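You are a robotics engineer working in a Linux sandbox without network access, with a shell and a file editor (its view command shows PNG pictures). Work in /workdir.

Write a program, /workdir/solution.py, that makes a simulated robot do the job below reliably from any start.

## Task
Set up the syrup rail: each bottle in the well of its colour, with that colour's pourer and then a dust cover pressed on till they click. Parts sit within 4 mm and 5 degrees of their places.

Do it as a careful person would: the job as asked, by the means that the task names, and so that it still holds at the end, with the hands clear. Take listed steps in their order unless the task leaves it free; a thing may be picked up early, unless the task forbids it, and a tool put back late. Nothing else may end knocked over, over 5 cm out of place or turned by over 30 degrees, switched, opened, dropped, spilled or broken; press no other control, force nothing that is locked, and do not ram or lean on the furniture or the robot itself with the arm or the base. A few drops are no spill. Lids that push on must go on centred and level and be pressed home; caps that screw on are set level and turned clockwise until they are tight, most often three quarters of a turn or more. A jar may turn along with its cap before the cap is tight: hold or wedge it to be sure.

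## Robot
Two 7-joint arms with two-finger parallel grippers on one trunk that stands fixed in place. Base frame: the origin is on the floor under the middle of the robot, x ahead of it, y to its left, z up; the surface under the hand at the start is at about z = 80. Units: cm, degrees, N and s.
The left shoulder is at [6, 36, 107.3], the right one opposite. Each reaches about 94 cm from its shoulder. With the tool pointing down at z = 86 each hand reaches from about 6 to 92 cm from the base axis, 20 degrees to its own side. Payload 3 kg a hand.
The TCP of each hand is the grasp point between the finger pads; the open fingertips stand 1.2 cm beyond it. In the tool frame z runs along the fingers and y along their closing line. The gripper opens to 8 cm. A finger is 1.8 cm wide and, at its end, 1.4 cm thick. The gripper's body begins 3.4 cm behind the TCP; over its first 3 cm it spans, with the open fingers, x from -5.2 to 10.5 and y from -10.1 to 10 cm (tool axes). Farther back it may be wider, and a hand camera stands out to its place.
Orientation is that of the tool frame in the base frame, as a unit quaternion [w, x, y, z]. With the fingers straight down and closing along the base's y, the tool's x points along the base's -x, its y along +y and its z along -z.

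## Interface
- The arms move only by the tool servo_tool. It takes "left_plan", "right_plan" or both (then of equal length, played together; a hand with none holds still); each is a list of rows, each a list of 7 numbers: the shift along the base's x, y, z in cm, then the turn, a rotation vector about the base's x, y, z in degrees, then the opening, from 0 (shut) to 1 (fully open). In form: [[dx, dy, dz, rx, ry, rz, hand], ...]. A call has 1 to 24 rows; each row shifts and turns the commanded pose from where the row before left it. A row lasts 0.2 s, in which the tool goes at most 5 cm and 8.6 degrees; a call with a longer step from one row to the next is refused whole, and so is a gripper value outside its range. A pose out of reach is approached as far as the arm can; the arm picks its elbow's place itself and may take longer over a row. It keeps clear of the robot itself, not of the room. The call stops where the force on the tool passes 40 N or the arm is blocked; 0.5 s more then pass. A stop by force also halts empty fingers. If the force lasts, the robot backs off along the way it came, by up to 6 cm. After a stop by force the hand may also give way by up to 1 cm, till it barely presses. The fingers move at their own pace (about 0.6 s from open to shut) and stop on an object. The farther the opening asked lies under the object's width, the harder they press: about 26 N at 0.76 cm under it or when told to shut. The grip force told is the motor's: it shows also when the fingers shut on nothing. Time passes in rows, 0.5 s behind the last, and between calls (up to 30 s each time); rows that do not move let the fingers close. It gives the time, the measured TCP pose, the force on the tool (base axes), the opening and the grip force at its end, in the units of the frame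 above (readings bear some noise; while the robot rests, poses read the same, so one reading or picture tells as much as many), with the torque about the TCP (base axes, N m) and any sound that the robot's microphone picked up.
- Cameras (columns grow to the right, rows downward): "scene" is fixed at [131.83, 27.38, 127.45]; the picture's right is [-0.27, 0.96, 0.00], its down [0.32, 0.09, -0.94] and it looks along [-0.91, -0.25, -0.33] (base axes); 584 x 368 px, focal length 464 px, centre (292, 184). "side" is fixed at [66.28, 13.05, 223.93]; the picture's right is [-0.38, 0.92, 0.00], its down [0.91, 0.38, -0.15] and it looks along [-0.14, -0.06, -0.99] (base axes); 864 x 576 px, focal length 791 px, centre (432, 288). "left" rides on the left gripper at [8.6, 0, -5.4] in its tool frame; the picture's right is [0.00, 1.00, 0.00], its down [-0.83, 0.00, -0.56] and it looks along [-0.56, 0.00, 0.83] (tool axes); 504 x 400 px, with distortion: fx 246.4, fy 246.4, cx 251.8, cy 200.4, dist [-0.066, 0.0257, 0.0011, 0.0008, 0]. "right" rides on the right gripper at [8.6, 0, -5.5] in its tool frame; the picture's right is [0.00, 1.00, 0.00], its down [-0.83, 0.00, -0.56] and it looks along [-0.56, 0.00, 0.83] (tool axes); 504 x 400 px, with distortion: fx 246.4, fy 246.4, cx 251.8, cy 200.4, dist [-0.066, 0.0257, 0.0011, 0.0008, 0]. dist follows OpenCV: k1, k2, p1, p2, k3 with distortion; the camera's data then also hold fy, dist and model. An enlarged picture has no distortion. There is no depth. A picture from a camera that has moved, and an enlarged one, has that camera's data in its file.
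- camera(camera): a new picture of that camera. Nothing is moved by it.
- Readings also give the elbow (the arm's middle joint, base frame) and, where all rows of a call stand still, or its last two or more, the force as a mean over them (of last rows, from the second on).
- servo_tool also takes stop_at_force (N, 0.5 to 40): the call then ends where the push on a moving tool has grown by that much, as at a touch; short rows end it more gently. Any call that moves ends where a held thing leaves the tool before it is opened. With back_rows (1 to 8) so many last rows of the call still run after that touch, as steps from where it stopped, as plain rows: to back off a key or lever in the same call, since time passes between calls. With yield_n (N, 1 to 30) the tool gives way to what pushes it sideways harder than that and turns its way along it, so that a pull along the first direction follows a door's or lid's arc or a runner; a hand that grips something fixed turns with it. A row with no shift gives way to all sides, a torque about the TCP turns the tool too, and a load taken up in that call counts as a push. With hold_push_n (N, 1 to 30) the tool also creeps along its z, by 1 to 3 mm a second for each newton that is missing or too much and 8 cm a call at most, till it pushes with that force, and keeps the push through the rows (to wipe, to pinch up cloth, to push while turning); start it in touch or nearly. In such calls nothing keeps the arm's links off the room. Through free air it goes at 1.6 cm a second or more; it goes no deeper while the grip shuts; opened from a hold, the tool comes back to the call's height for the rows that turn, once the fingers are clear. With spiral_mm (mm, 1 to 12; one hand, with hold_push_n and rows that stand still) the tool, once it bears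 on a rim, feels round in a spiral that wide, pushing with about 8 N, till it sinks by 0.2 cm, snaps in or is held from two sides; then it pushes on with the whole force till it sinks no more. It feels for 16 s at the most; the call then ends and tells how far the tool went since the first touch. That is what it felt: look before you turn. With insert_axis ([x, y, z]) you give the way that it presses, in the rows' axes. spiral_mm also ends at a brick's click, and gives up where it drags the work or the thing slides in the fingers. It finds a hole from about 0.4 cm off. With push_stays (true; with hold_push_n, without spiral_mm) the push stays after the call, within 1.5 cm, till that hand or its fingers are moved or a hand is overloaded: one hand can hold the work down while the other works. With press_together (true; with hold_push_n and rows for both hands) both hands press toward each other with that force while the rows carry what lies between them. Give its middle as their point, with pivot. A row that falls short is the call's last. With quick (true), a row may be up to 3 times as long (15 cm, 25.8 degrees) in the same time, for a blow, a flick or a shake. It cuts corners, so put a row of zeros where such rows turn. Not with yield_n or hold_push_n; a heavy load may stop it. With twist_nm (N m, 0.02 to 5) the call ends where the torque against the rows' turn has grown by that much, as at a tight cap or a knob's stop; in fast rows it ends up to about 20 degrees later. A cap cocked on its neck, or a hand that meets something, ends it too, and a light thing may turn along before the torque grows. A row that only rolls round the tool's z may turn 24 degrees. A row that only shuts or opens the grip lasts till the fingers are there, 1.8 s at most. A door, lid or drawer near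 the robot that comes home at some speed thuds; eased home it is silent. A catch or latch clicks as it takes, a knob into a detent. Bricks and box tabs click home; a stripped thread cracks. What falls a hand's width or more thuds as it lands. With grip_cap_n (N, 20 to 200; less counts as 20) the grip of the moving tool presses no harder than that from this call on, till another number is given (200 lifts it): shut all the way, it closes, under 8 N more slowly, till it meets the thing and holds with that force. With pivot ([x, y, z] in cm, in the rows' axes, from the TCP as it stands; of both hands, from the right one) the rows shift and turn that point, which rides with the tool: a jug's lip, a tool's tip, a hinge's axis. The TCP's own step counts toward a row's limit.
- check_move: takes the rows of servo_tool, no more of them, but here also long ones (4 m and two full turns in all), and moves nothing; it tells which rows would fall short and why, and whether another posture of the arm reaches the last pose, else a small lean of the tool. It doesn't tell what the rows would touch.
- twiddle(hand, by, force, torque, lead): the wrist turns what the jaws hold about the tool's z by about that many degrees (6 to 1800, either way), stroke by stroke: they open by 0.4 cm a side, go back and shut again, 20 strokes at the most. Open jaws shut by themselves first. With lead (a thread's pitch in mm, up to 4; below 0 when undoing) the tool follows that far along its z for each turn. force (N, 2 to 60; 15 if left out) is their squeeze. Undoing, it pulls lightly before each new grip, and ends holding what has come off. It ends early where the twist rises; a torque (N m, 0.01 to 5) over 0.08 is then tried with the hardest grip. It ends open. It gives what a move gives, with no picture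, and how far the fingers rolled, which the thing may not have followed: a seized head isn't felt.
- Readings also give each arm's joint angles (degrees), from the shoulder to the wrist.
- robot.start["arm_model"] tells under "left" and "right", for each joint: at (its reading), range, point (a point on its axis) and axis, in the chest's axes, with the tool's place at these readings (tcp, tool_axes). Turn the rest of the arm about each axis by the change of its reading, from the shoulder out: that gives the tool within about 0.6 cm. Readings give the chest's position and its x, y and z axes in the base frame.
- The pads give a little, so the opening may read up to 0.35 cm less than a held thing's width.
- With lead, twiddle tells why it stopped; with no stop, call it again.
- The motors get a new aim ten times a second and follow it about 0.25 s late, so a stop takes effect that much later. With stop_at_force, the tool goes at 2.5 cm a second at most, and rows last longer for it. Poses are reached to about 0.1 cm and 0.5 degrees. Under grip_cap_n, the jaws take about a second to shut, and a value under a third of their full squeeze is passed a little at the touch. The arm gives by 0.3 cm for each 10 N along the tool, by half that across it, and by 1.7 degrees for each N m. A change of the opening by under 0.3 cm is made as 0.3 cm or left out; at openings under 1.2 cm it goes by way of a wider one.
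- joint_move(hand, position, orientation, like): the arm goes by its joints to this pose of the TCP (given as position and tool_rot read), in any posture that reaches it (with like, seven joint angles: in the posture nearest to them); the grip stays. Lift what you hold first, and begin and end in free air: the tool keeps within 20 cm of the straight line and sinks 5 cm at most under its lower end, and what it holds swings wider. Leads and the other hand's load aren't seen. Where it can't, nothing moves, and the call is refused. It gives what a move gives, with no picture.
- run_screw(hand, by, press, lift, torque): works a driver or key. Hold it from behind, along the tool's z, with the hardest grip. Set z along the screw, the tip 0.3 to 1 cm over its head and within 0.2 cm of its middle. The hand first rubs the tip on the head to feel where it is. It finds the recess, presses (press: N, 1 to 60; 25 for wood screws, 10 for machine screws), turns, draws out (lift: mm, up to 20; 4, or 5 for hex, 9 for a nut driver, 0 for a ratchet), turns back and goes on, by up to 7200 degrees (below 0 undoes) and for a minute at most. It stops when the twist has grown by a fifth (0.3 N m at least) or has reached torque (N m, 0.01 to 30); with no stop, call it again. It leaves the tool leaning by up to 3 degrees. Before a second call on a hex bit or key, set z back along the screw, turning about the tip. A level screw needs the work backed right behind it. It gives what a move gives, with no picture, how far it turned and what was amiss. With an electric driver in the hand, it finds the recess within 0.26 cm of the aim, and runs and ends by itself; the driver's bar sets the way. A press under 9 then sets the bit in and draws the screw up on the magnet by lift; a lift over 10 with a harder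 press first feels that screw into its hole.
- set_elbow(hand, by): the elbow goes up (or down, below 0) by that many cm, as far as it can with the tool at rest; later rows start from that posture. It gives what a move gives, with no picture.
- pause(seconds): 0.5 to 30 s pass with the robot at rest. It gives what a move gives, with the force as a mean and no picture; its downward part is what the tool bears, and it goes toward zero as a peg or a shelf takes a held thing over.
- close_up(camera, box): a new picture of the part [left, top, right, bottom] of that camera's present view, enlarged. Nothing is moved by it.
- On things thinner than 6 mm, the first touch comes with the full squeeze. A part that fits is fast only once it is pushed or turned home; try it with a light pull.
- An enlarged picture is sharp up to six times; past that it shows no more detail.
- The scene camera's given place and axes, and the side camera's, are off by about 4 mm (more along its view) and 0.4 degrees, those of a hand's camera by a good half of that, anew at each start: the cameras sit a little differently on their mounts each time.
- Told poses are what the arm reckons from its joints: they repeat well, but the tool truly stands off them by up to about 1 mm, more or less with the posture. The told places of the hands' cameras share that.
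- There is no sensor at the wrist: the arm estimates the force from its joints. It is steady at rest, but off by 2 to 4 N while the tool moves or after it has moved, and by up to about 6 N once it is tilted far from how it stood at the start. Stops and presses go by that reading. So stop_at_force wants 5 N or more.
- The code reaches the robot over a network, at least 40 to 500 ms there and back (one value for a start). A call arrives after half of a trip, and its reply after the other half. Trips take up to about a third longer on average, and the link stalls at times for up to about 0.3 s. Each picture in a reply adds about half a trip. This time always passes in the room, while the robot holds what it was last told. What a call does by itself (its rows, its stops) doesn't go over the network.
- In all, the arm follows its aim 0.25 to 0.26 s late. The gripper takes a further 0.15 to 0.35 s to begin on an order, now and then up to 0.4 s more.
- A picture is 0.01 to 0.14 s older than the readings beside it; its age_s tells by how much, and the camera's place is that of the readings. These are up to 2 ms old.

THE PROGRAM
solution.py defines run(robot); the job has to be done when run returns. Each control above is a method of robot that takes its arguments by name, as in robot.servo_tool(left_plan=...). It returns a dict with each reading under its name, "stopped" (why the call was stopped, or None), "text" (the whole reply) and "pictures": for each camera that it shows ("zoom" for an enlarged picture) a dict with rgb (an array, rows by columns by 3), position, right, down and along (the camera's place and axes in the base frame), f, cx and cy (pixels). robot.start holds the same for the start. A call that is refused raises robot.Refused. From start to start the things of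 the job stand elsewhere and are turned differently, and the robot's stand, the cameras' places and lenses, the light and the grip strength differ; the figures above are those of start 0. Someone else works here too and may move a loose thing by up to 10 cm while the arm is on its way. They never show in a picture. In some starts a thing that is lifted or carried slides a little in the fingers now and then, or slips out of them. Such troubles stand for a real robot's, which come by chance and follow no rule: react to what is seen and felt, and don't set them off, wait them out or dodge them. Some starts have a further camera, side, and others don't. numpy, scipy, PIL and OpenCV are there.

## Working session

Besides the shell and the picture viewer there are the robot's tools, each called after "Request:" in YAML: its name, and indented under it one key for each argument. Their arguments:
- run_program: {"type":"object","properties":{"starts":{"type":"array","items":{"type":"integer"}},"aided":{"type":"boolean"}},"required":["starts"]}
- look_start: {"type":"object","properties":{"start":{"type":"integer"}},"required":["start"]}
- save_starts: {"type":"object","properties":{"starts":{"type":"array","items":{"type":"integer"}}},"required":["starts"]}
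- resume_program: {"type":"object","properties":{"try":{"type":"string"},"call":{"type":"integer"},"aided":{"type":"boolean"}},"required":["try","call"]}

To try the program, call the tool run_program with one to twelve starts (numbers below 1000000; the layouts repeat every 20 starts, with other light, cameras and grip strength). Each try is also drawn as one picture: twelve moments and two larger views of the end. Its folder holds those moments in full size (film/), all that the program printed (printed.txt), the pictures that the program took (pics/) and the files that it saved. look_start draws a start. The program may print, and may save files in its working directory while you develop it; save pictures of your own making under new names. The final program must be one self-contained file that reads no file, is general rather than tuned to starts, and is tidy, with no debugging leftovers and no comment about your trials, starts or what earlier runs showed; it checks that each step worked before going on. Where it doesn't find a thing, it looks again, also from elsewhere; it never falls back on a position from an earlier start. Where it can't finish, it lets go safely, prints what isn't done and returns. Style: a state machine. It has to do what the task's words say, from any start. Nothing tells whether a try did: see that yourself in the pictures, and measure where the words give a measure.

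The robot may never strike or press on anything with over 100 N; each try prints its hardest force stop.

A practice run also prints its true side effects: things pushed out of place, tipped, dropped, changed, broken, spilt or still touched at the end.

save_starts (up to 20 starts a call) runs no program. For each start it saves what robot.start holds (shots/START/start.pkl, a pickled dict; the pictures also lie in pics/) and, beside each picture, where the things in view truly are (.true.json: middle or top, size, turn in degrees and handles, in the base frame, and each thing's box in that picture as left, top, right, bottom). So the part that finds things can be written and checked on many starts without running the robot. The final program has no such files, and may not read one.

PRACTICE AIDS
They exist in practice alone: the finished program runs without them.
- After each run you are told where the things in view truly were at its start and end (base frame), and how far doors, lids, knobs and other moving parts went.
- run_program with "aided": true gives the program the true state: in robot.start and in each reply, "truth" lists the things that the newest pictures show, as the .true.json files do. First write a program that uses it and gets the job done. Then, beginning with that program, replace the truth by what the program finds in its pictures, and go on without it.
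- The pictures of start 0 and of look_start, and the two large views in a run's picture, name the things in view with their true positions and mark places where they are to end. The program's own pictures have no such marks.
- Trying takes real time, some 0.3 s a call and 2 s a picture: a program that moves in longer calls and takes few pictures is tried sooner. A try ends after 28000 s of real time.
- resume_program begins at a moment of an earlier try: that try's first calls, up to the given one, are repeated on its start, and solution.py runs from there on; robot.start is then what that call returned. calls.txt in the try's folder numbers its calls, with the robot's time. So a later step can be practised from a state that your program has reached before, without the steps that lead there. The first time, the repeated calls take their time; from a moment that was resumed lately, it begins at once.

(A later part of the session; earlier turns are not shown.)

```bash
cd /workdir && cat dev_wrap.py dv.py ed.py rep.py mkset.py t18.py; ls; ls runs
```

```text
# ======== dev only
_pr=print
import pickle as _pk, time as _tm, traceback as _tb
def _f(x):
    if isinstance(x,Thing): return '%s@%s%s s%.2f%s'%(x,np.round(x.foot,2).tolist(),'' if x.upright else ' ax%s'%np.round(x.axis,2).tolist(),x.score,'' if x.bend is None else ' b%d'%x.bend)
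    if isinstance(x,(np.ndarray,float)): return str(np.round(x,2).tolist())
    if isinstance(x,list): return '['+', '.join(map(_f,x))+']'
    return str(x)
class Recorder:
    def __init__(s,robot):
        s._r=robot; s.start=robot.start; s.Refused=robot.Refused; s.tag=''; s.n=0; s.truth=robot.start.get('truth'); s.t=0; s.job=None
        s.L=open('log.txt','w'); s.D=open('data.pkl','wb'); s.J=open('joints.txt','w')
    def log(s,*a): print('%6.1f #%d'%(s.t,s.n),*map(_f,a),file=s.L,flush=True)
    def __getattr__(s,name):
        f=getattr(s._r,name)
        def call(**k):
            s.n+=1; rep=f(**k); s.t=rep.get('t',s.t)
            if rep.get('pictures'):
                s.truth=rep.get('truth',s.truth)
                for key,p in rep['pictures'].items():
                    p=dict(p); p['png']=cv2.imencode('.jpg',p.pop('rgb'),[cv2.IMWRITE_JPEG_QUALITY,97,cv2.IMWRITE_JPEG_SAMPLING_FACTOR,cv2.IMWRITE_JPEG_SAMPLING_FACTOR_444])[1]
                    h=k.get('camera'); a=[a for a in s.job.arms if a.name==h][0]; q=a.rotation.as_quat()
                    _pk.dump(dict(tag=s.tag,n=s.n,h=h,key=key,p=p,truth=rep.get('truth'),pos=a.pose[:3],rot=[q[3],*q[:3]],gap=a.gap,mount=a.mount,load=a.load and (a.load.kind.name,a.load.colour,a.load.foot,a.load.axis)),s.D); s.D.flush()
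            sh=[v for k_,v in rep.items() if 'reach' in k_]
            if sh or rep.get('heard') or rep.get('stopped'):
                h=k.get('hand') or ('left' if 'left_plan' in k else 'right')
                s.log('     !',(rep.get('stopped') or '')[:60],rep.get('heard',''),str(sh or '')[:160],'z',rep[h+'_position'][2],'F',rep[h+'_ft_force'][2],'gap',rep[h+'_finger_gap'],rep[h+'_joint angles'] if sh else '')
            if name=='joint_move': s.log('     joint_move',rep[k['hand']+'_joint angles'])
            if name=='set_elbow':
                a=[a for a in s.job.arms if a.name==k['hand']][0]; h=a.name
                print(s.n,'ELBOW',h,'by %.1f got %.1f moved %.2f'%(k['by'],rep[h+'_elbow'][2]-a.elbow[2],np.linalg.norm(rep[h+'_position']-a.pose[:3])),rep[h+'_joint angles'],s.t,sep=';',file=s.J,flush=True)
            for h in('left','right'):
                if h+'_plan' in k: print(s.n,s.tag,h,rep[h+'_position'],rep[h+'_tool_rot'],rep[h+'_joint angles'],rep[h+'_finger_gap'],sep=';',file=s.J,flush=True)
            return rep
        return call
def _err(r,t):
    L=[x for x in (r.truth or []) if ('syrup bottle' if t.kind is BOTTLE else t.kind.name) in x['name']]
    if not L: return ''
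    m=t.at(t.kind.height/2); x=min(L,key=lambda x:np.linalg.norm(x['centre']-m)); return 'err%s tilt%s %s'%(np.round(m-x['centre'],2).tolist(),x['tilt'],x['name'].split()[0])
def run(robot):
    r=Recorder(robot); job=r.job=Job(r); G=globals()
    def spy(name,show):
        f=G[name]
        def g(*a,**k):
            out=f(*a,**k); show(out,*a); return out
        G[name]=g
    spy('from_above',lambda o,t,*a:r.log('     above',o,'d',o.foot-t.foot,_err(r,o)))
    spy('calibrate',lambda o,*a:r.log('     mount',o))
    ch=job.check_hold
    def check(view):
        h=job.arm.held(); R=job.arm.rotation.as_matrix(); L=[x for x in (r.truth or []) if ('syrup bottle' if h.kind is BOTTLE else h.kind.name) in x['name']]; m=h.at(h.kind.height/2)
        x=min(L,key=lambda x:np.linalg.norm(x['centre']-m),default=None); p0=job.arm.load_pitch
        r.log('     hold gap',job.arm.gap,*(['true off',(x['centre']-m)@R,'tilt',x['tilt'],'/ %.0f'%np.degrees(np.arccos(min(1,h.axis[2])))] if x else []))
        ch(view)
        if job.arm.load_pitch!=p0: r.log('     corrected pitch by %.1f'%(job.arm.load_pitch-p0))
    job.check_hold=check
    cp=job.check_place
    def checkp(part,view):
        f=refine(part,[view],(0.3,0.3,0)); r.log('     hover s%.2f'%f.score,f.foot-part.foot); return cp(part,view)
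    job.check_place=checkp
    ss=job.seat_score
    def seat(part):
        v=ss(part); r.log('     seat',str(part),'%.2f'%v); return v
    job.seat_score=seat
    for st in State:
        if st is State.END: continue
        def mk(st,f):
            def g():
                r.tag=st.name; t0=_tm.process_time()
                try: nx=f()
                except Exception as e:
                    r.log(st.name,'RAISED',repr(e))
                    if not isinstance(e,Trouble): r.log(_tb.format_exc())
                    raise
                x=[]
                if st is State.TAKE_STOCK: x=['\n   '+_f(t) for t in job.loose]
                if st is State.LOCATE and nx is State.PICK: p=job.plan; x=[job.part,_err(r,job.part),p.arm.name,'cost %.1f pitch %d yaws %d %d'%(p.cost,np.hypot(*p.place[4:]),p.pick[3],p.place[3]),'' if job.to_seat else 'to spot %s'%p.place[:2]]
                if st is State.PICK: x=[job.arm.gap,'z',job.arm.pose[2]]
                if st is State.CHOOSE: x=[job.colour,job.part]
                if x or nx.name in('SURVEY','END'): r.log(st.name,'>',nx.name,*x,'cpu%.0f'%(_tm.process_time()-t0))
                return nx
            return g
        setattr(job,st.value,mk(st,getattr(job,st.value)))
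    if 'dev_setup' in G: G['dev_setup'](r,job)
    G['print']=lambda *a,**k: _pr(*a,**k) if 'file' in k else r.log('PRINT',*a)
    job.run()
import glob,time,sys
from tools import load,montage,start,truth
for f in sorted(glob.glob('src/*.py')): exec(compile(open(f).read(),f,'exec'))
def rot_q(q): return Rotation.from_quat([q[1],q[2],q[3],q[0]])
CAMT=np.array([[0,1,0],[-0.829,0,-0.559],[-0.559,0,0.829]])
def tool_of(d):
    if d.get('pos') is not None: return np.array(d['pos']),rot_q(d['rot']).as_matrix()
    A=np.array([d['p'][k] for k in('right','down','along')],float)
    return None,A
def mkview(d,mount=np.zeros(6),wide=None,gap=None):
    hand=None
    if d['h'] in('left','right'):
        if d.get('pos') is not None: pos,R=np.array(d['pos']),rot_q(d['rot']).as_matrix()
        else:
            p=(wide or d)['p']; A=np.array([p[k] for k in('right','down','along')],float); R=A.T@CAMT; pos=p['position']-R@[8.6,0,-5.45]
        hand=pos+corners_of(hand_boxes(gap or d.get('gap') or 8)[:4]+np.array([-.1,.1])[:,None])@R.T
    return View(d["p"],d.get("mount",mount) if not np.any(mount) else mount,() if hand is None else hand)
NAMES={'grenadine':'red','honey':'yellow','mint':'green','violet':'purple'}
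def true_things(T):
    out=[]
    for t in T:
        n=t['name']; c=np.array(t['centre'])
        if n=='syrup rail':
            for k,col in zip((-1.5,-.5,.5,1.5),COLOURS): out.append(Thing(WELL,col,at_height(c+k*7.95*heading(t['yaw']),80.8)))
            continue
        if n.endswith('syrup bottle'): kind,col=BOTTLE,NAMES[n.split()[0]]
        elif n.endswith(' pourer'): kind,col=POURER,n.split()[0]
        elif 'dust cover' in n: kind,col=COVER,None
        else: continue
        th=Thing(kind,col,c-UP*kind.height/2); th.t=t; th.c=c; out.append(th)
    return out
def draw(view,things,colour=(255,0,255),im=None):
    im=view.picture['rgb'].copy() if im is None else im
    for t in things:
        for p in t.kind.pieces:
            P,c=outline(p,t.foot[None],t.axis[None],view.eye,8); q=view.project(P)[0]
            for i in np.nonzero(c[0])[0]+1: cv2.line(im,tuple((q[i]*16).astype(int).tolist()),tuple((q[i+1]*16).astype(int).tolist()),colour,1,cv2.LINE_AA,4)
    return im
R9=[f'009_start{s}' for s in (8,9,10,14,15,16,18,19)]; R12=[f'012_start{s}' for s in (21,22,23,25,26,27)]
def sub(f,a,b,n=1):
    import glob
    f=glob.glob('/workdir/src/%s*'%f)[0] if f[0].isdigit() else '/workdir/'+f
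    s=open(f).read(); assert s.count(a)>=1,(f,a); open(f,'w').write(s.replace(a,b) if n==0 else s.replace(a,b,n))
def between(f,a,b,new):
    import glob
    f=glob.glob('/workdir/src/%s*'%f)[0]
    s=open(f).read(); i=s.index(a); j=s.index(b,i) if b else len(s); open(f,'w').write(s[:i]+new+s[j:])
import sys,glob,re
# short report of a batch: rep.py 016
for d in sorted(glob.glob('runs/%s_*'%sys.argv[1])):
    L=open(d+'/log.txt').read().split('\n'); print('==',d[5:],L[-2][:90])
    ev=[]
    for l in L:
        if 'RAISED' in l or 'corrected' in l or 'joint_move' in l or 'LOCATE > SURVEY' in l or 'thud' in l or 'to spot' in l or 'Traceback' in l: ev.append(re.sub(r' +',' ',l)[:150])
        elif 'true off' in l:
            v=eval(re.search(r'\[.*\]',l).group(0))
            if max(map(abs,v))>.35: ev.append(re.sub(r' +',' ',l))
    for e in ev[:int(sys.argv[2]) if len(sys.argv)>2 else 14]: print('  ',e)
    g=lambda p:[float(x) for x in re.findall(p,'\n'.join(L))]
    print('   hover min',min(g(r'hover s(-?[\d.]+)'),default=None),'above min',min(g(r'above .* s(-?[\d.]+) '),default=None),'seat',g(r'seat .* ([\d.]+)'),'events',len(ev))
# collects close pairs of covers -> covers.pkl
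from dv import *
import pickle
S=[]
def add(name,ds,c):
    t=min([t for t in true_things(ds[0]['truth']) if t.kind is COVER],key=lambda t:apart(t.c,c)); S.append(dict(name=name,ds=ds,c=t.c,tilt=t.t['tilt']))
for run in R12:
    D=load(run); Z={}
    for i,d in enumerate(D):
        if d['tag'].startswith('close clear') and d['key']=='zoom':
            if d.get('pos') is None:
                p=D[i-1]['p']; A=np.array([p[k] for k in('right','down','along')],float); R=A.T@CAMT; d['pos']=p['position']-R@[8.6,0,-5.45]; d['rot']=np.roll(Rotation.from_matrix(R).as_quat(),1)
            Z.setdefault(d['tag'],[]).append(d)
    for tag,ds in Z.items(): add(run[9:],ds,np.array([*map(float,tag.split()[-2:]),0]))
for run,L in(('016_start4',[((382,387),(60,19)),((403,406),(52,10)),((272,275),(60.6,-23.7))]),('016_start11',[((470,473),(57,-23)),((489,492),(51.5,-2))])):
    D=load(run,tags=['LOCATE'])
    for ns,c in L: add(run[4:],[d for d in D if d['n'] in ns],np.array([*c,0.]))
pickle.dump(S,open('covers.pkl','wb')); print(len(S))
from dv import *
import pickle
def flipped(t): return replace(t,foot=t.at(t.kind.height),axis=-t.axis)
ims=[]
for s in pickle.load(open('covers.pkl','rb')):
    V=[mkview(d) for d in s['ds']]; P=grid_round(s['c'],2.5,.4); ly=30<s['tilt']<150
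    F=search(COVER,None,V,P,ly,3); f=max([refine(f,V,(.2,.2,.3),(3*ly,)*3,.08) for f in F],key=lambda f:f.score)
    out=''
    for sl in(.08,.04):
        a,b=[refine(refine(g,V,(.2,.2,.2),(2*ly,)*3,.08),V,(.05,.05,.05),(.5*ly,)*3,sl) for g in(f,flipped(f))]
        out+=' | %.2f %.2f  d %.2f'%(a.score,b.score,a.score-b.score)
    print(s['name'],s['tilt'],out,np.round(a.at(4.05)-s['c'],1),np.round(b.at(4.05)-s['c'],1))
    if ly:
        im=draw(V[-1],[a]); q=V[-1].project(a.at(4)).astype(int); im=np.pad(im,((150,150),(150,150),(0,0)))[q[1]:q[1]+300,q[0]:q[0]+300]; ims.append(im)
montage(ims,6,'m.png',0.75)
colstat.py
covers.pkl
dev_rec.py
dev_util.py
dev_wrap.py
dv.py
e1.py
e2.py
e3.py
e4.py
e5.py
e6.py
e7.py
e8.py
ed.py
lib.py
m.png
mk.sh
mkset.py
o1.txt
o2.txt
pics
rep.py
runs
shots
solution.py
src
src_v1
start0
t1.py
t10.py
t11.py
t12.py
t13.py
t14.py
t15.py
t16.py
t17.py
t18.py
t2.py
t3.py
t4.py
t5.py
t6.py
t7.py
t8.py
t9.py
tools.py
v
v1.py
v2.py
002_start4
003_start11
004_start11
005_start12
006_start11
007_start11
008_start0
008_start1
008_start13
008_start17
008_start2
008_start3
008_start4
008_start5
008_start6
008_start7
009_start10
009_start14
009_start15
009_start16
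009_start18
009_start19
009_start8
009_start9
010_start0
011_start0
012_start21
012_start22
012_start23
012_start25
012_start26
012_start27
013_start0
013_start9
014_start0
014_start11
014_start13
014_start15
014_start17
014_start4
015_start0
015_start11
015_start13
015_start15
015_start17
015_start4
016_start0
016_start11
016_start15
016_start17
016_start4
```

View /workdir/m.png

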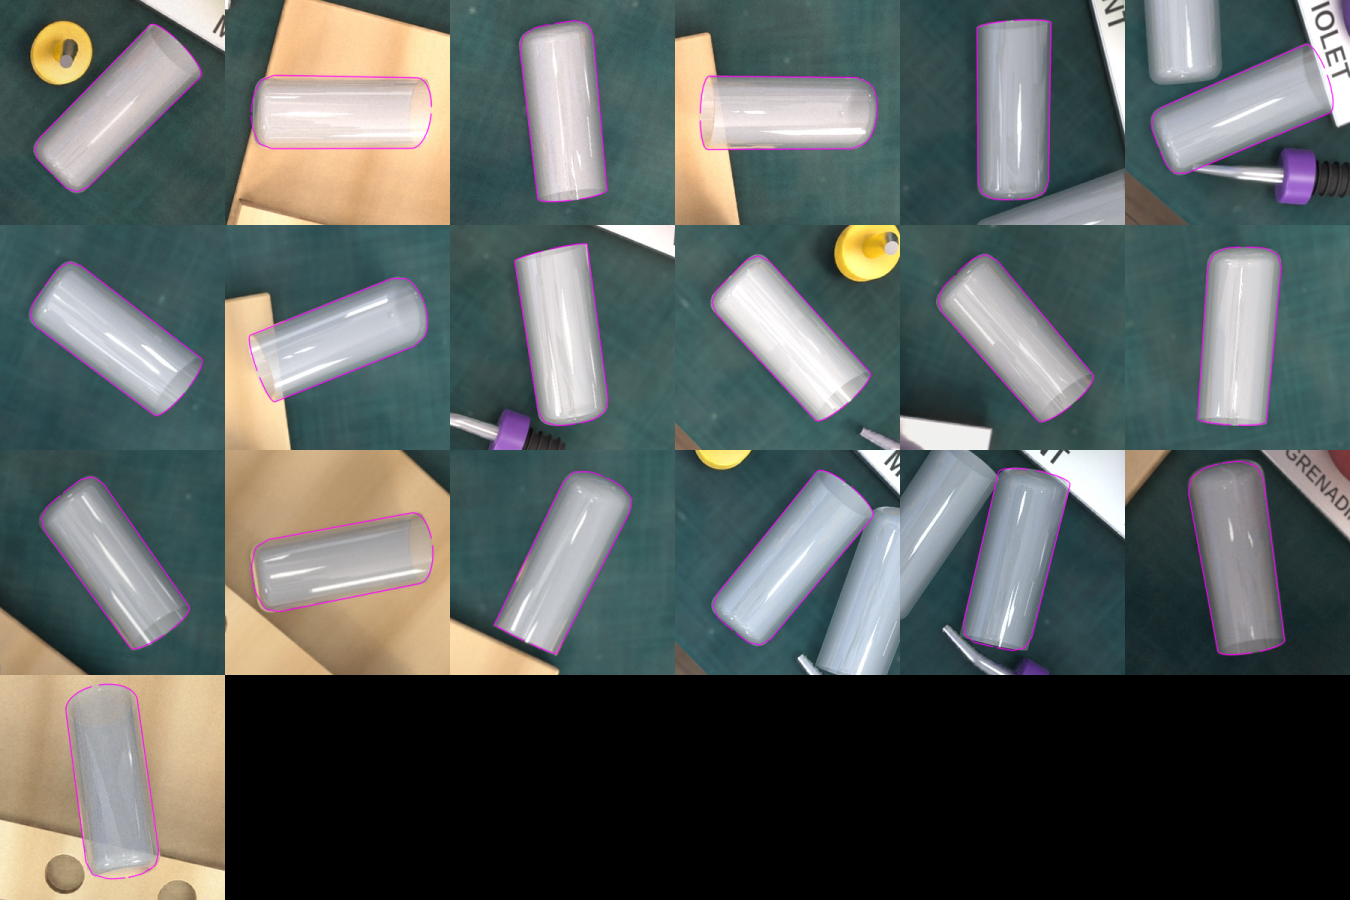

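```bash
cd /workdir && cat tools.py; time python t18.py; cat runs/016_start4/log.txt | sed -n 95,200p | cut -c1-200
```

```text
import pickle,json,glob,numpy as np
def truth(s):
    out={}
    L=[]
    for f in sorted(glob.glob(f'shots/{s}/pics/*.true.json')):
        for t in json.load(open(f))['things']:
            key=(t['name'],tuple(t['centre']))
            if key not in out: out[key]=t
    return list(out.values())
def start(s): return pickle.load(open(f'shots/{s}/start.pkl','rb'))
import cv2
def montage(ims,cols,path,scale=1):
    h=max(i.shape[0] for i in ims); w=max(i.shape[1] for i in ims)
    rows=(len(ims)+cols-1)//cols
    M=np.zeros((rows*h,cols*w,3),np.uint8)
    for k,i in enumerate(ims):
        M[k//cols*h:k//cols*h+i.shape[0],k%cols*w:k%cols*w+i.shape[1]]=i
    if scale!=1: M=cv2.resize(M,None,fx=scale,fy=scale,interpolation=cv2.INTER_AREA if scale<1 else cv2.INTER_CUBIC)
    cv2.imwrite(path,M[...,::-1])
from lib import project
def ray(p,uv):
    uv=np.atleast_2d(np.asarray(uv,float))
    x=(uv[:,0]-p['cx'])/p['f']; y=(uv[:,1]-p['cy'])/p.get('fy',p['f'])
    if p.get('dist') is not None:
        n=cv2.undistortPoints(np.stack([x,y],-1)[:,None],np.eye(3),np.array(p['dist'],float))[:,0]; x,y=n.T
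    return x[:,None]*np.array(p['right'])+y[:,None]*np.array(p['down'])+np.array(p['along'])
def onz(p,uv,z):
    d=ray(p,uv); return np.array(p['position'])+d*((z-p['position'][2])/d[:,2])[:,None]
def ortho(p,c,z,half,res=0.02):
    g=np.arange(-half,half+1e-6,res)
    X=np.stack([c[0]+g[:,None]+0*g[None],c[1]+g[None]+0*g[:,None],np.full((len(g),len(g)),z)],-1)
    uv=project(p,X).astype(np.float32)
    return cv2.remap(p['rgb'],uv[...,0],uv[...,1],cv2.INTER_LINEAR)
def vert(p,c,half,z0,z1,res=0.02):
    d=np.array(c[:2])-p['position'][:2]; d/=np.linalg.norm(d); s=np.array([d[1],-d[0]])
    g=np.arange(-half,half+1e-6,res); zz=np.arange(z1,z0,-res)
    X=np.zeros((len(zz),len(g),3)); X[...,0]=c[0]+s[0]*g; X[...,1]=c[1]+s[1]*g; X[...,2]=zz[:,None]
    uv=project(p,X).astype(np.float32)
    return cv2.remap(p['rgb'],uv[...,0],uv[...,1],cv2.INTER_LINEAR)
def grid(im,step):
    im=im.copy(); im[::step,::2]=(0,255,255); im[::2,::step]=(0,255,255); return im
def load(run,most=10**6,tags=None):
    out=[]
    with open(f'runs/{run}/data.pkl','rb') as f:
        while len(out)<most:
            try: d=pickle.load(f)
            except EOFError: break
            if tags and d["tag"] not in tags: continue
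            d['p']['rgb']=cv2.imdecode(d['p'].pop('png'),1); out.append(d)
    return out
21 90  | 0.99 0.92  d 0.08 | 0.94 0.81  d 0.13 [-0.4 -0.  -0. ] [-0.2 -0.1 -0.1]
21 90  | 0.73 0.69  d 0.04 | 0.51 0.47  d 0.04 [-0.4  0.1 -0.1] [-0.4 -0.  -0.6]
21 90  | 0.99 0.97  d 0.03 | 0.93 0.85  d 0.08 [-0.4  0.1 -0.1] [-0.6 -0.  -0.1]
21 98  | 0.85 0.83  d 0.03 | 0.73 0.67  d 0.06 [-0.3  0.2 -0. ] [-0.3  0.4 -0.1]
22 0  | 0.51 0.47  d 0.04 | 0.40 0.38  d 0.02 [0.1 0.  0.2] [ 0.1  0.  -0.6]
22 0  | 0.46 0.40  d 0.06 | 0.31 0.28  d 0.03 [ 0.1 -0.   0.1] [ 0.1 -0.  -0.7]
22 0  | 0.51 0.46  d 0.05 | 0.37 0.34  d 0.04 [ 0.1 -0.   0.1] [ 0.  -0.  -0.7]
22 0  | 0.52 0.46  d 0.06 | 0.37 0.34  d 0.03 [ 0.1 -0.   0.2] [ 0.1 -0.  -0.6]
23 90  | 0.99 0.98  d 0.01 | 0.92 0.88  d 0.04 [-0.   0.1 -0.1] [ 0.1  0.2 -0.1]
23 90  | 0.89 0.85  d 0.03 | 0.82 0.77  d 0.05 [-0.   0.1 -0. ] [ 0.1 -0.  -0.2]
23 90  | 0.99 0.93  d 0.05 | 0.90 0.80  d 0.11 [0. 0. 0.] [-0.  -0.2  0. ]
23 98  | 0.89 0.89  d -0.00 | 0.72 0.72  d -0.01 [ 0.  -0.1 -0.1] [-0.   0.1 -0.1]
25 90  | 0.99 0.96  d 0.03 | 0.93 0.86  d 0.07 [ 0.2 -0.1 -0.4] [ 0.4  0.  -0.4]
25 90  | 0.99 0.92  d 0.06 | 0.90 0.79  d 0.11 [ 0.2 -0.1 -0.4] [ 0.2 -0.3 -0.4]
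25 90  | 0.99 0.90  d 0.10 | 0.93 0.78  d 0.15 [ 0.2 -0.1 -0.3] [ 0.2 -0.3 -0.4]
25 90  | 0.99 0.96  d 0.02 | 0.90 0.83  d 0.07 [ 0.2 -0.2 -0.6] [-0.  -0.2 -0.6]
26 0  | 0.61 0.55  d 0.05 | 0.48 0.44  d 0.04 [ 0.3 -0.1  0.1] [ 0.3 -0.1 -0.7]
26 90  | 0.98 0.92  d 0.07 | 0.87 0.77  d 0.11 [ 0.2 -0.2 -0.1] [ 0.1 -0.3 -0.2]
26 90  | 0.75 0.75  d 0.01 | 0.50 0.50  d 0.00 [ 0.3 -0.2 -0.1] [ 0.3 -0.4 -0.1]
26 90  | 0.98 0.94  d 0.04 | 0.88 0.78  d 0.10 [ 0.3 -0.3 -0. ] [ 0.1 -0.2 -0.1]
27 90  | 0.96 0.88  d 0.08 | 0.89 0.78  d 0.12 [-0.1  0.   0. ] [ 0.2  0.1 -0. ]
27 90  | 0.85 0.88  d -0.04 | 0.77 0.84  d -0.07 [-0.2 -0.1 -0.1] [-0.   0.  -0.1]
27 0  | 0.96 0.94  d 0.02 | 0.87 0.85  d 0.03 [0.  0.  0.2] [ 0.   0.  -0.6]
27 0  | 0.54 0.50  d 0.04 | 0.42 0.40  d 0.02 [-0.  -0.   0.3] [-0.  -0.  -0.6]
start4 90  | 0.96 0.96  d 0.00 | 0.86 0.84  d 0.02 [-0.   0.  -0.3] [-0.2 -0.2 -0.3]
start4 180  | 0.99 0.99  d 0.00 | 0.98 0.94  d 0.04 [0.1 0.1 0.6] [ 0.1  0.1 -0.1]
start4 0  | 0.84 0.77  d 0.07 | 0.71 0.56  d 0.14 [ 0.   0.1 -0. ] [ 0.   0.1 -0.7]
start11 66  | 0.69 0.66  d 0.03 | 0.46 0.42  d 0.04 [ 0.  -0.  -0.1] [ 0.5  0.  -0.3]
start11 0  | 0.99 0.97  d 0.02 | 0.93 0.88  d 0.05 [0.1 0.1 0.4] [ 0.1  0.1 -0.3]
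   cover@[75.25, 62.15, 80.0] s0.88 cpu4
 467.1 #268 CHOOSE > LOCATE red cover@[60.65, -23.77, 80.9] s0.76 cpu0
 476.6 #275      above cover@[60.64, -23.74, 80.65] s0.89 d [-0.02, -0.02, -0.25] err[0.04, 0.06, -0.2] tilt0 clear
 476.6 #275 LOCATE > PICK cover@[60.64, -23.74, 80.9] s0.89 err[0.04, 0.06, 0.05] tilt0 clear left cost 3.5 pitch 20 yaws -50 40  cpu1
 480.3 #277      hover s0.67 [-0.02, -0.02, 0.0]
 485.2 #279 PICK > CARRY 3.33 z 86.66 cpu0
 491.8 #283      hold gap 3.33 true off [-0.07, -0.06, 0.11] tilt 0 / 1
 491.8 #284      above red pourer@[69.87, 17.99, 96.06] s0.92 d [-0.04, -0.08, -0.04] err[0.07, -0.01, -0.09] tilt0 red
 504.3 #290      ! stopped in row 14 (left hand): the force on the tool changed   z 102.6 F 1.1 gap 3.33 
 506.2 #291      ! stopped in row 7 (left hand): the force on the tool changed  snap  z 102.47 F 2.9 gap 3.33 
 513.0 #294 CHOOSE > LOCATE yellow cover@[60.35, -29.94, 80.9] s0.76 cpu0
 518.0 #300      above cover@[60.33, -29.71, 80.95] s0.91 d [-0.0, -0.0, 0.05] err[0.03, -0.01, 0.1] tilt0 clear
 518.0 #300 LOCATE > PICK cover@[60.33, -29.71, 80.9] s0.91 err[0.03, -0.01, 0.05] tilt0 clear right cost 4.4 pitch 30 yaws -110 10  cpu2
 521.6 #302      hover s0.79 [0.08, 0.12, 0.0]
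 526.2 #304 PICK > CARRY 3.33 z 86.73 cpu0
 537.9 #309      hold gap 3.33 true off [0.08, 0.04, 0.09] tilt 10 / 10
 537.9 #310      above yellow pourer@[69.5, 10.18, 96.06] s0.92 d [0.08, 0.04, -0.04] err[0.0, -0.02, -0.09] tilt0 yellow
 550.6 #317      !  snap  z 102.26 F 31.1 gap 3.31 
 554.6 #319 CHOOSE > LOCATE purple cover@[60.0, -35.78, 80.9] s0.77 cpu0
 563.5 #327      above cover@[59.93, -35.69, 81.01] s0.87 d [0.02, 0.01, 0.11] err[0.03, 0.01, 0.16] tilt0 clear
 563.5 #327 LOCATE > PICK cover@[59.93, -35.69, 80.9] s0.87 err[0.03, 0.01, 0.05] tilt0 clear right cost 1.5 pitch 0 yaws -230 -230  cpu1
 572.3 #330      hover s0.87 [0.07, -0.21, 0.0]
 577.1 #332 PICK > CARRY 3.33 z 86.69 cpu0
 583.3 #336      hold gap 3.33 true off [0.02, 0.01, -0.05] tilt 20 / 20
 583.3 #337      above purple pourer@[69.36, -5.86, 96.23] s0.92 d [0.02, -0.05, 0.13] err[0.06, 0.04, 0.08] tilt0 purple
 597.0 #344      !  snap  z 101.5 F 24.4 gap 3.31 
 606.2 #348 CHOOSE > LOCATE green cover@[75.25, 62.15, 80.0] s0.88 cpu0
 614.4 #357      above cover@[75.48, 59.9, 80.88] s0.34 d [0.03, -0.16, -0.02] err[14.78, 40.5, 3.23] tilt90 clear
 614.4 #357 LOCATE > SURVEY cpu1
 632.4 #369      !   ['row 1'] z 118.33 F 2.3 gap 4.64 [-163.4, 57.3, 146.6, 139.9, -27.5, 92.1, -93.9]
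 641.2 #377 TAKE_STOCK > CHOOSE 
   cover@[58.18, 16.3, 81.7] ax[0.61, 0.79, 0.0] s0.92 cpu3
 655.8 #379      joint_move [40.3, -73.3, -40.9, 137.5, -40.9, 105.8, -77.0]
 655.8 #379 CHOOSE > LOCATE green cover@[58.18, 16.3, 81.7] ax[0.61, 0.79, 0.0] s0.92 cpu0
 666.1 #387 LOCATE > PICK cover@[63.2, 22.26, 81.22] ax[-0.67, -0.74, 0.06] s0.96 err[-0.19, -0.16, -0.22] tilt90 clear left cost 7.1 pitch 36 yaws 48 50 to spot [51.5953514  10.11363537] cpu1
 672.8 #391      hover s0.99 [0.01, 0.04, 0.0]
 677.0 #393 PICK > PUT_DOWN 3.31 z 81.76 cpu0
 686.7 #398      ! stopped in row 12 (left hand): the force on the tool changed   z 85.94 F -0.8 gap 3.31 
 689.7 #400 CHOOSE > LOCATE green cover@[51.54, 9.92, 80.0] s0.96 cpu0
 693.5 #406      above cover@[51.85, 10.24, 80.88] s1.00 d [-0.02, -0.04, -0.02] err[0.05, 0.04, 0.93] tilt180 clear
 693.5 #406 LOCATE > PICK cover@[51.85, 10.24, 80.9] s1.00 err[0.05, 0.04, 0.95] tilt180 clear left cost 2.7 pitch 10 yaws 110 40  cpu1
 697.8 #408      hover s0.99 [-0.16, 0.35, 0.0]
 702.5 #410 PICK > CARRY 3.31 z 86.82 cpu0
 704.0 #411      ! stopped in row 4 (left hand): the held thing left the tool;    z 95.97 F 1.6 gap 0.0 
 704.0 #411 CARRY RAISED Dropped('the cover slipped out of the left hand')
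 704.0 #411 PRINT Trouble in state CARRY: the cover slipped out of the left hand
 715.9 #419      seat cover 0.36
 715.9 #419 TRACE > SURVEY cpu0
 741.0 #437 TAKE_STOCK > CHOOSE 
   cover@[51.93, 10.47, 80.0] s0.92 cpu3
 749.1 #438 CHOOSE > LOCATE green cover@[51.93, 10.47, 80.0] s0.92 cpu0
 754.7 #444      above cover@[51.93, 10.48, 80.94] s1.00 d [0.02, -0.03, 0.04] err[0.03, 0.08, 0.99] tilt180 clear
 754.7 #444 LOCATE > PICK cover@[51.93, 10.48, 80.9] s1.00 err[0.03, 0.08, 0.95] tilt180 clear left cost 2.7 pitch 10 yaws 110 40  cpu1
 757.8 #446      hover s0.99 [-0.13, 0.27, 0.0]
 762.5 #448 PICK > CARRY 3.31 z 86.69 cpu0
 768.5 #452      hold gap 3.31 true off [-0.21, -0.02, 0.94] tilt 175 / 5
 768.5 #453      above green pourer@[69.42, 2.15, 95.96] s0.92 d [-0.07, -0.03, -0.14] err[0.02, -0.05, -0.19] tilt0 green
 774.5 #458      ! stopped in row 3 (left hand): the force on the tool changed    z 110.68 F 2.0 gap 3.31 
 777.9 #461      ! stopped in row 3 (left hand): the force on the tool changed    z 110.68 F 2.9 gap 3.31 
 781.2 #464      ! stopped in row 3 (left hand): the force on the tool changed    z 110.69 F 3.0 gap 3.31 
 784.5 #467      ! stopped in row 3 (left hand): the force on the tool changed    z 110.71 F 2.6 gap 3.31 
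 787.8 #470      ! stopped in row 3 (left hand): the force on the tool changed    z 110.69 F 2.0 gap 3.31 
 788.6 #471 INSERT RAISED Trouble('the cover does not go in')
 788.6 #471 PRINT Trouble in state INSERT: the cover does not go in
 795.9 #475      ! stopped in row 11 (left hand): the force on the tool changed   z 86.68 F 1.7 gap 3.31 
 798.9 #477 CHOOSE > LOCATE green cover@[56.0, 0.96, 80.0] s1.00 cpu0
 802.2 #483      above cover@[55.98, 0.96, 80.93] s1.00 d [-0.01, -0.04, 0.03] err[-0.02, -0.04, 0.98] tilt180 clear
 802.2 #483 LOCATE > PICK cover@[55.98, 0.96, 80.9] s1.00 err[-0.02, -0.04, 0.95] tilt180 clear left cost 2.1 pitch 10 yaws 50 40  cpu2
 805.5 #485      hover s0.99 [0.21, 0.28, 0.0]
 810.1 #487 PICK > CARRY 3.42 z 86.77 cpu0
 814.8 #491      hold gap 3.42 true off [-0.2, -0.05, 0.85] tilt 175 / 5
 814.8 #492      above green pourer@[69.4, 2.17, 95.96] s0.92 d [-0.01, 0.01, -0.14] err[0.0, -0.03, -0.19] tilt0 green
 821.0 #497      ! stopped in row 3 (left hand): the force on the tool changed    z 110.8 F 1.3 gap 3.42 
 824.3 #500      ! stopped in row 3 (left hand): the force on the tool changed    z 110.81 F 1.6 gap 3.42 
 827.7 #503      ! stopped in row 3 (left hand): the force on the tool changed    z 110.8 F 2.0 gap 3.42 
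 831.0 #506      ! stopped in row 3 (left hand): the force on the tool changed    z 110.81 F 2.2 gap 3.42 
 834.4 #509      ! stopped in row 3 (left hand): the force on the tool changed    z 110.78 F 2.1 gap 3.42 
 835.4 #510 INSERT RAISED Trouble('the cover does not go in')
 835.4 #510 PRINT Trouble in state INSERT: the cover does not go in
 842.7 #514      ! stopped in row 11 (left hand): the force on the tool changed   z 86.77 F 2.8 gap 3.42 
 845.7 #516 CHOOSE > LOCATE green cover@[56.02, 0.95, 80.0] s1.00 cpu0
 849.1 #522      above cover@[56.02, 0.95, 80.93] s1.00 d [-0.04, -0.02, 0.03] err[0.02, -0.05, 0.98] tilt180 clear
 849.1 #522 LOCATE > PICK cover@[56.02, 0.95, 80.9] s1.00 err[0.02, -0.05, 0.95] tilt180 clear left cost 2.1 pitch 10 yaws 50 40  cpu2
 852.4 #524      hover s0.99 [0.2, 0.29, 0.0]
 857.1 #526 PICK > CARRY 3.42 z 86.76 cpu0
 861.8 #530      hold gap 3.42 true off [-0.19, 0.02, 0.83] tilt 175 / 5
 861.8 #531      above green pourer@[69.41, 2.15, 95.95] s0.92 d [0.01, -0.02, -0.15] err[0.01, 0.05, -0.2] tilt0 green
 867.9 #536      ! stopped in row 3 (left hand): the force on the tool changed    z 110.78 F 0.5 gap 3.42 
 871.2 #539      ! stopped in row 3 (left hand): the force on the tool changed    z 110.78 F 1.9 gap 3.42 
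 874.5 #542      ! stopped in row 3 (left hand): the force on the tool changed    z 110.77 F 3.1 gap 3.42 
 877.9 #545      ! stopped in row 3 (left hand): the force on the tool changed    z 110.77 F 3.6 gap 3.42 
 881.1 #548      ! stopped in row 2 (left hand): the force on the tool changed    z 110.76 F 3.4 gap 3.42 
 881.9 #549 INSERT RAISED Trouble('the cover does not go in')
 881.9 #549 PRINT Trouble in state INSERT: the cover does not go in
 889.2 #553      ! stopped in row 10 (left hand): the force on the tool changed   z 86.76 F 2.0 gap 3.42 
 892.3 #555 CHOOSE > LOCATE green cover@[55.98, 0.95, 80.0] s1.00 cpu0
 895.6 #561      above cover@[56.05, 0.94, 80.93] s1.00 d [-0.03, -0.04, 0.03] err[0.05, -0.06, 0.98] tilt180 clear
 895.6 #561 LOCATE > PICK cover@[56.05, 0.94, 80.9] s1.00 err[0.05, -0.06, 0.95] tilt180 clear left cost 2.1 pitch 10 yaws 50 40  cpu1
 898.8 #563      hover s0.99 [0.2, 0.29, 0.0]
 903.5 #565 PICK > CARRY 3.33 z 86.83 cpu0
 908.9 #570      hold gap 3.31 true off [-0.19, -0.03, 0.86] tilt 175 / 5
 908.9 #571      above green pourer@[69.44, 2.15, 96.01] s0.92 d [0.03, -0.0, -0.09] err[0.04, 0.05, -0.14] tilt0 green
 915.0 #576      ! stopped in row 3 (left hand): the force on the tool changed    z 110.84 F 2.8 gap 3.31 
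 918.3 #579      ! stopped in row 3 (left hand): the force on the tool changed    z 110.83 F 3.6 gap 3.31 
 921.6 #582      ! stopped in row 3 (left hand): the force on the tool changed    z 110.86 F 3.4 gap 3.31 
 925.0 #585      ! stopped in row 3 (left hand): the force on the tool changed    z 110.81 F 1.8 gap 3.31 
real	0m38.183s
user	0m38.234s
sys	0m0.116s
```

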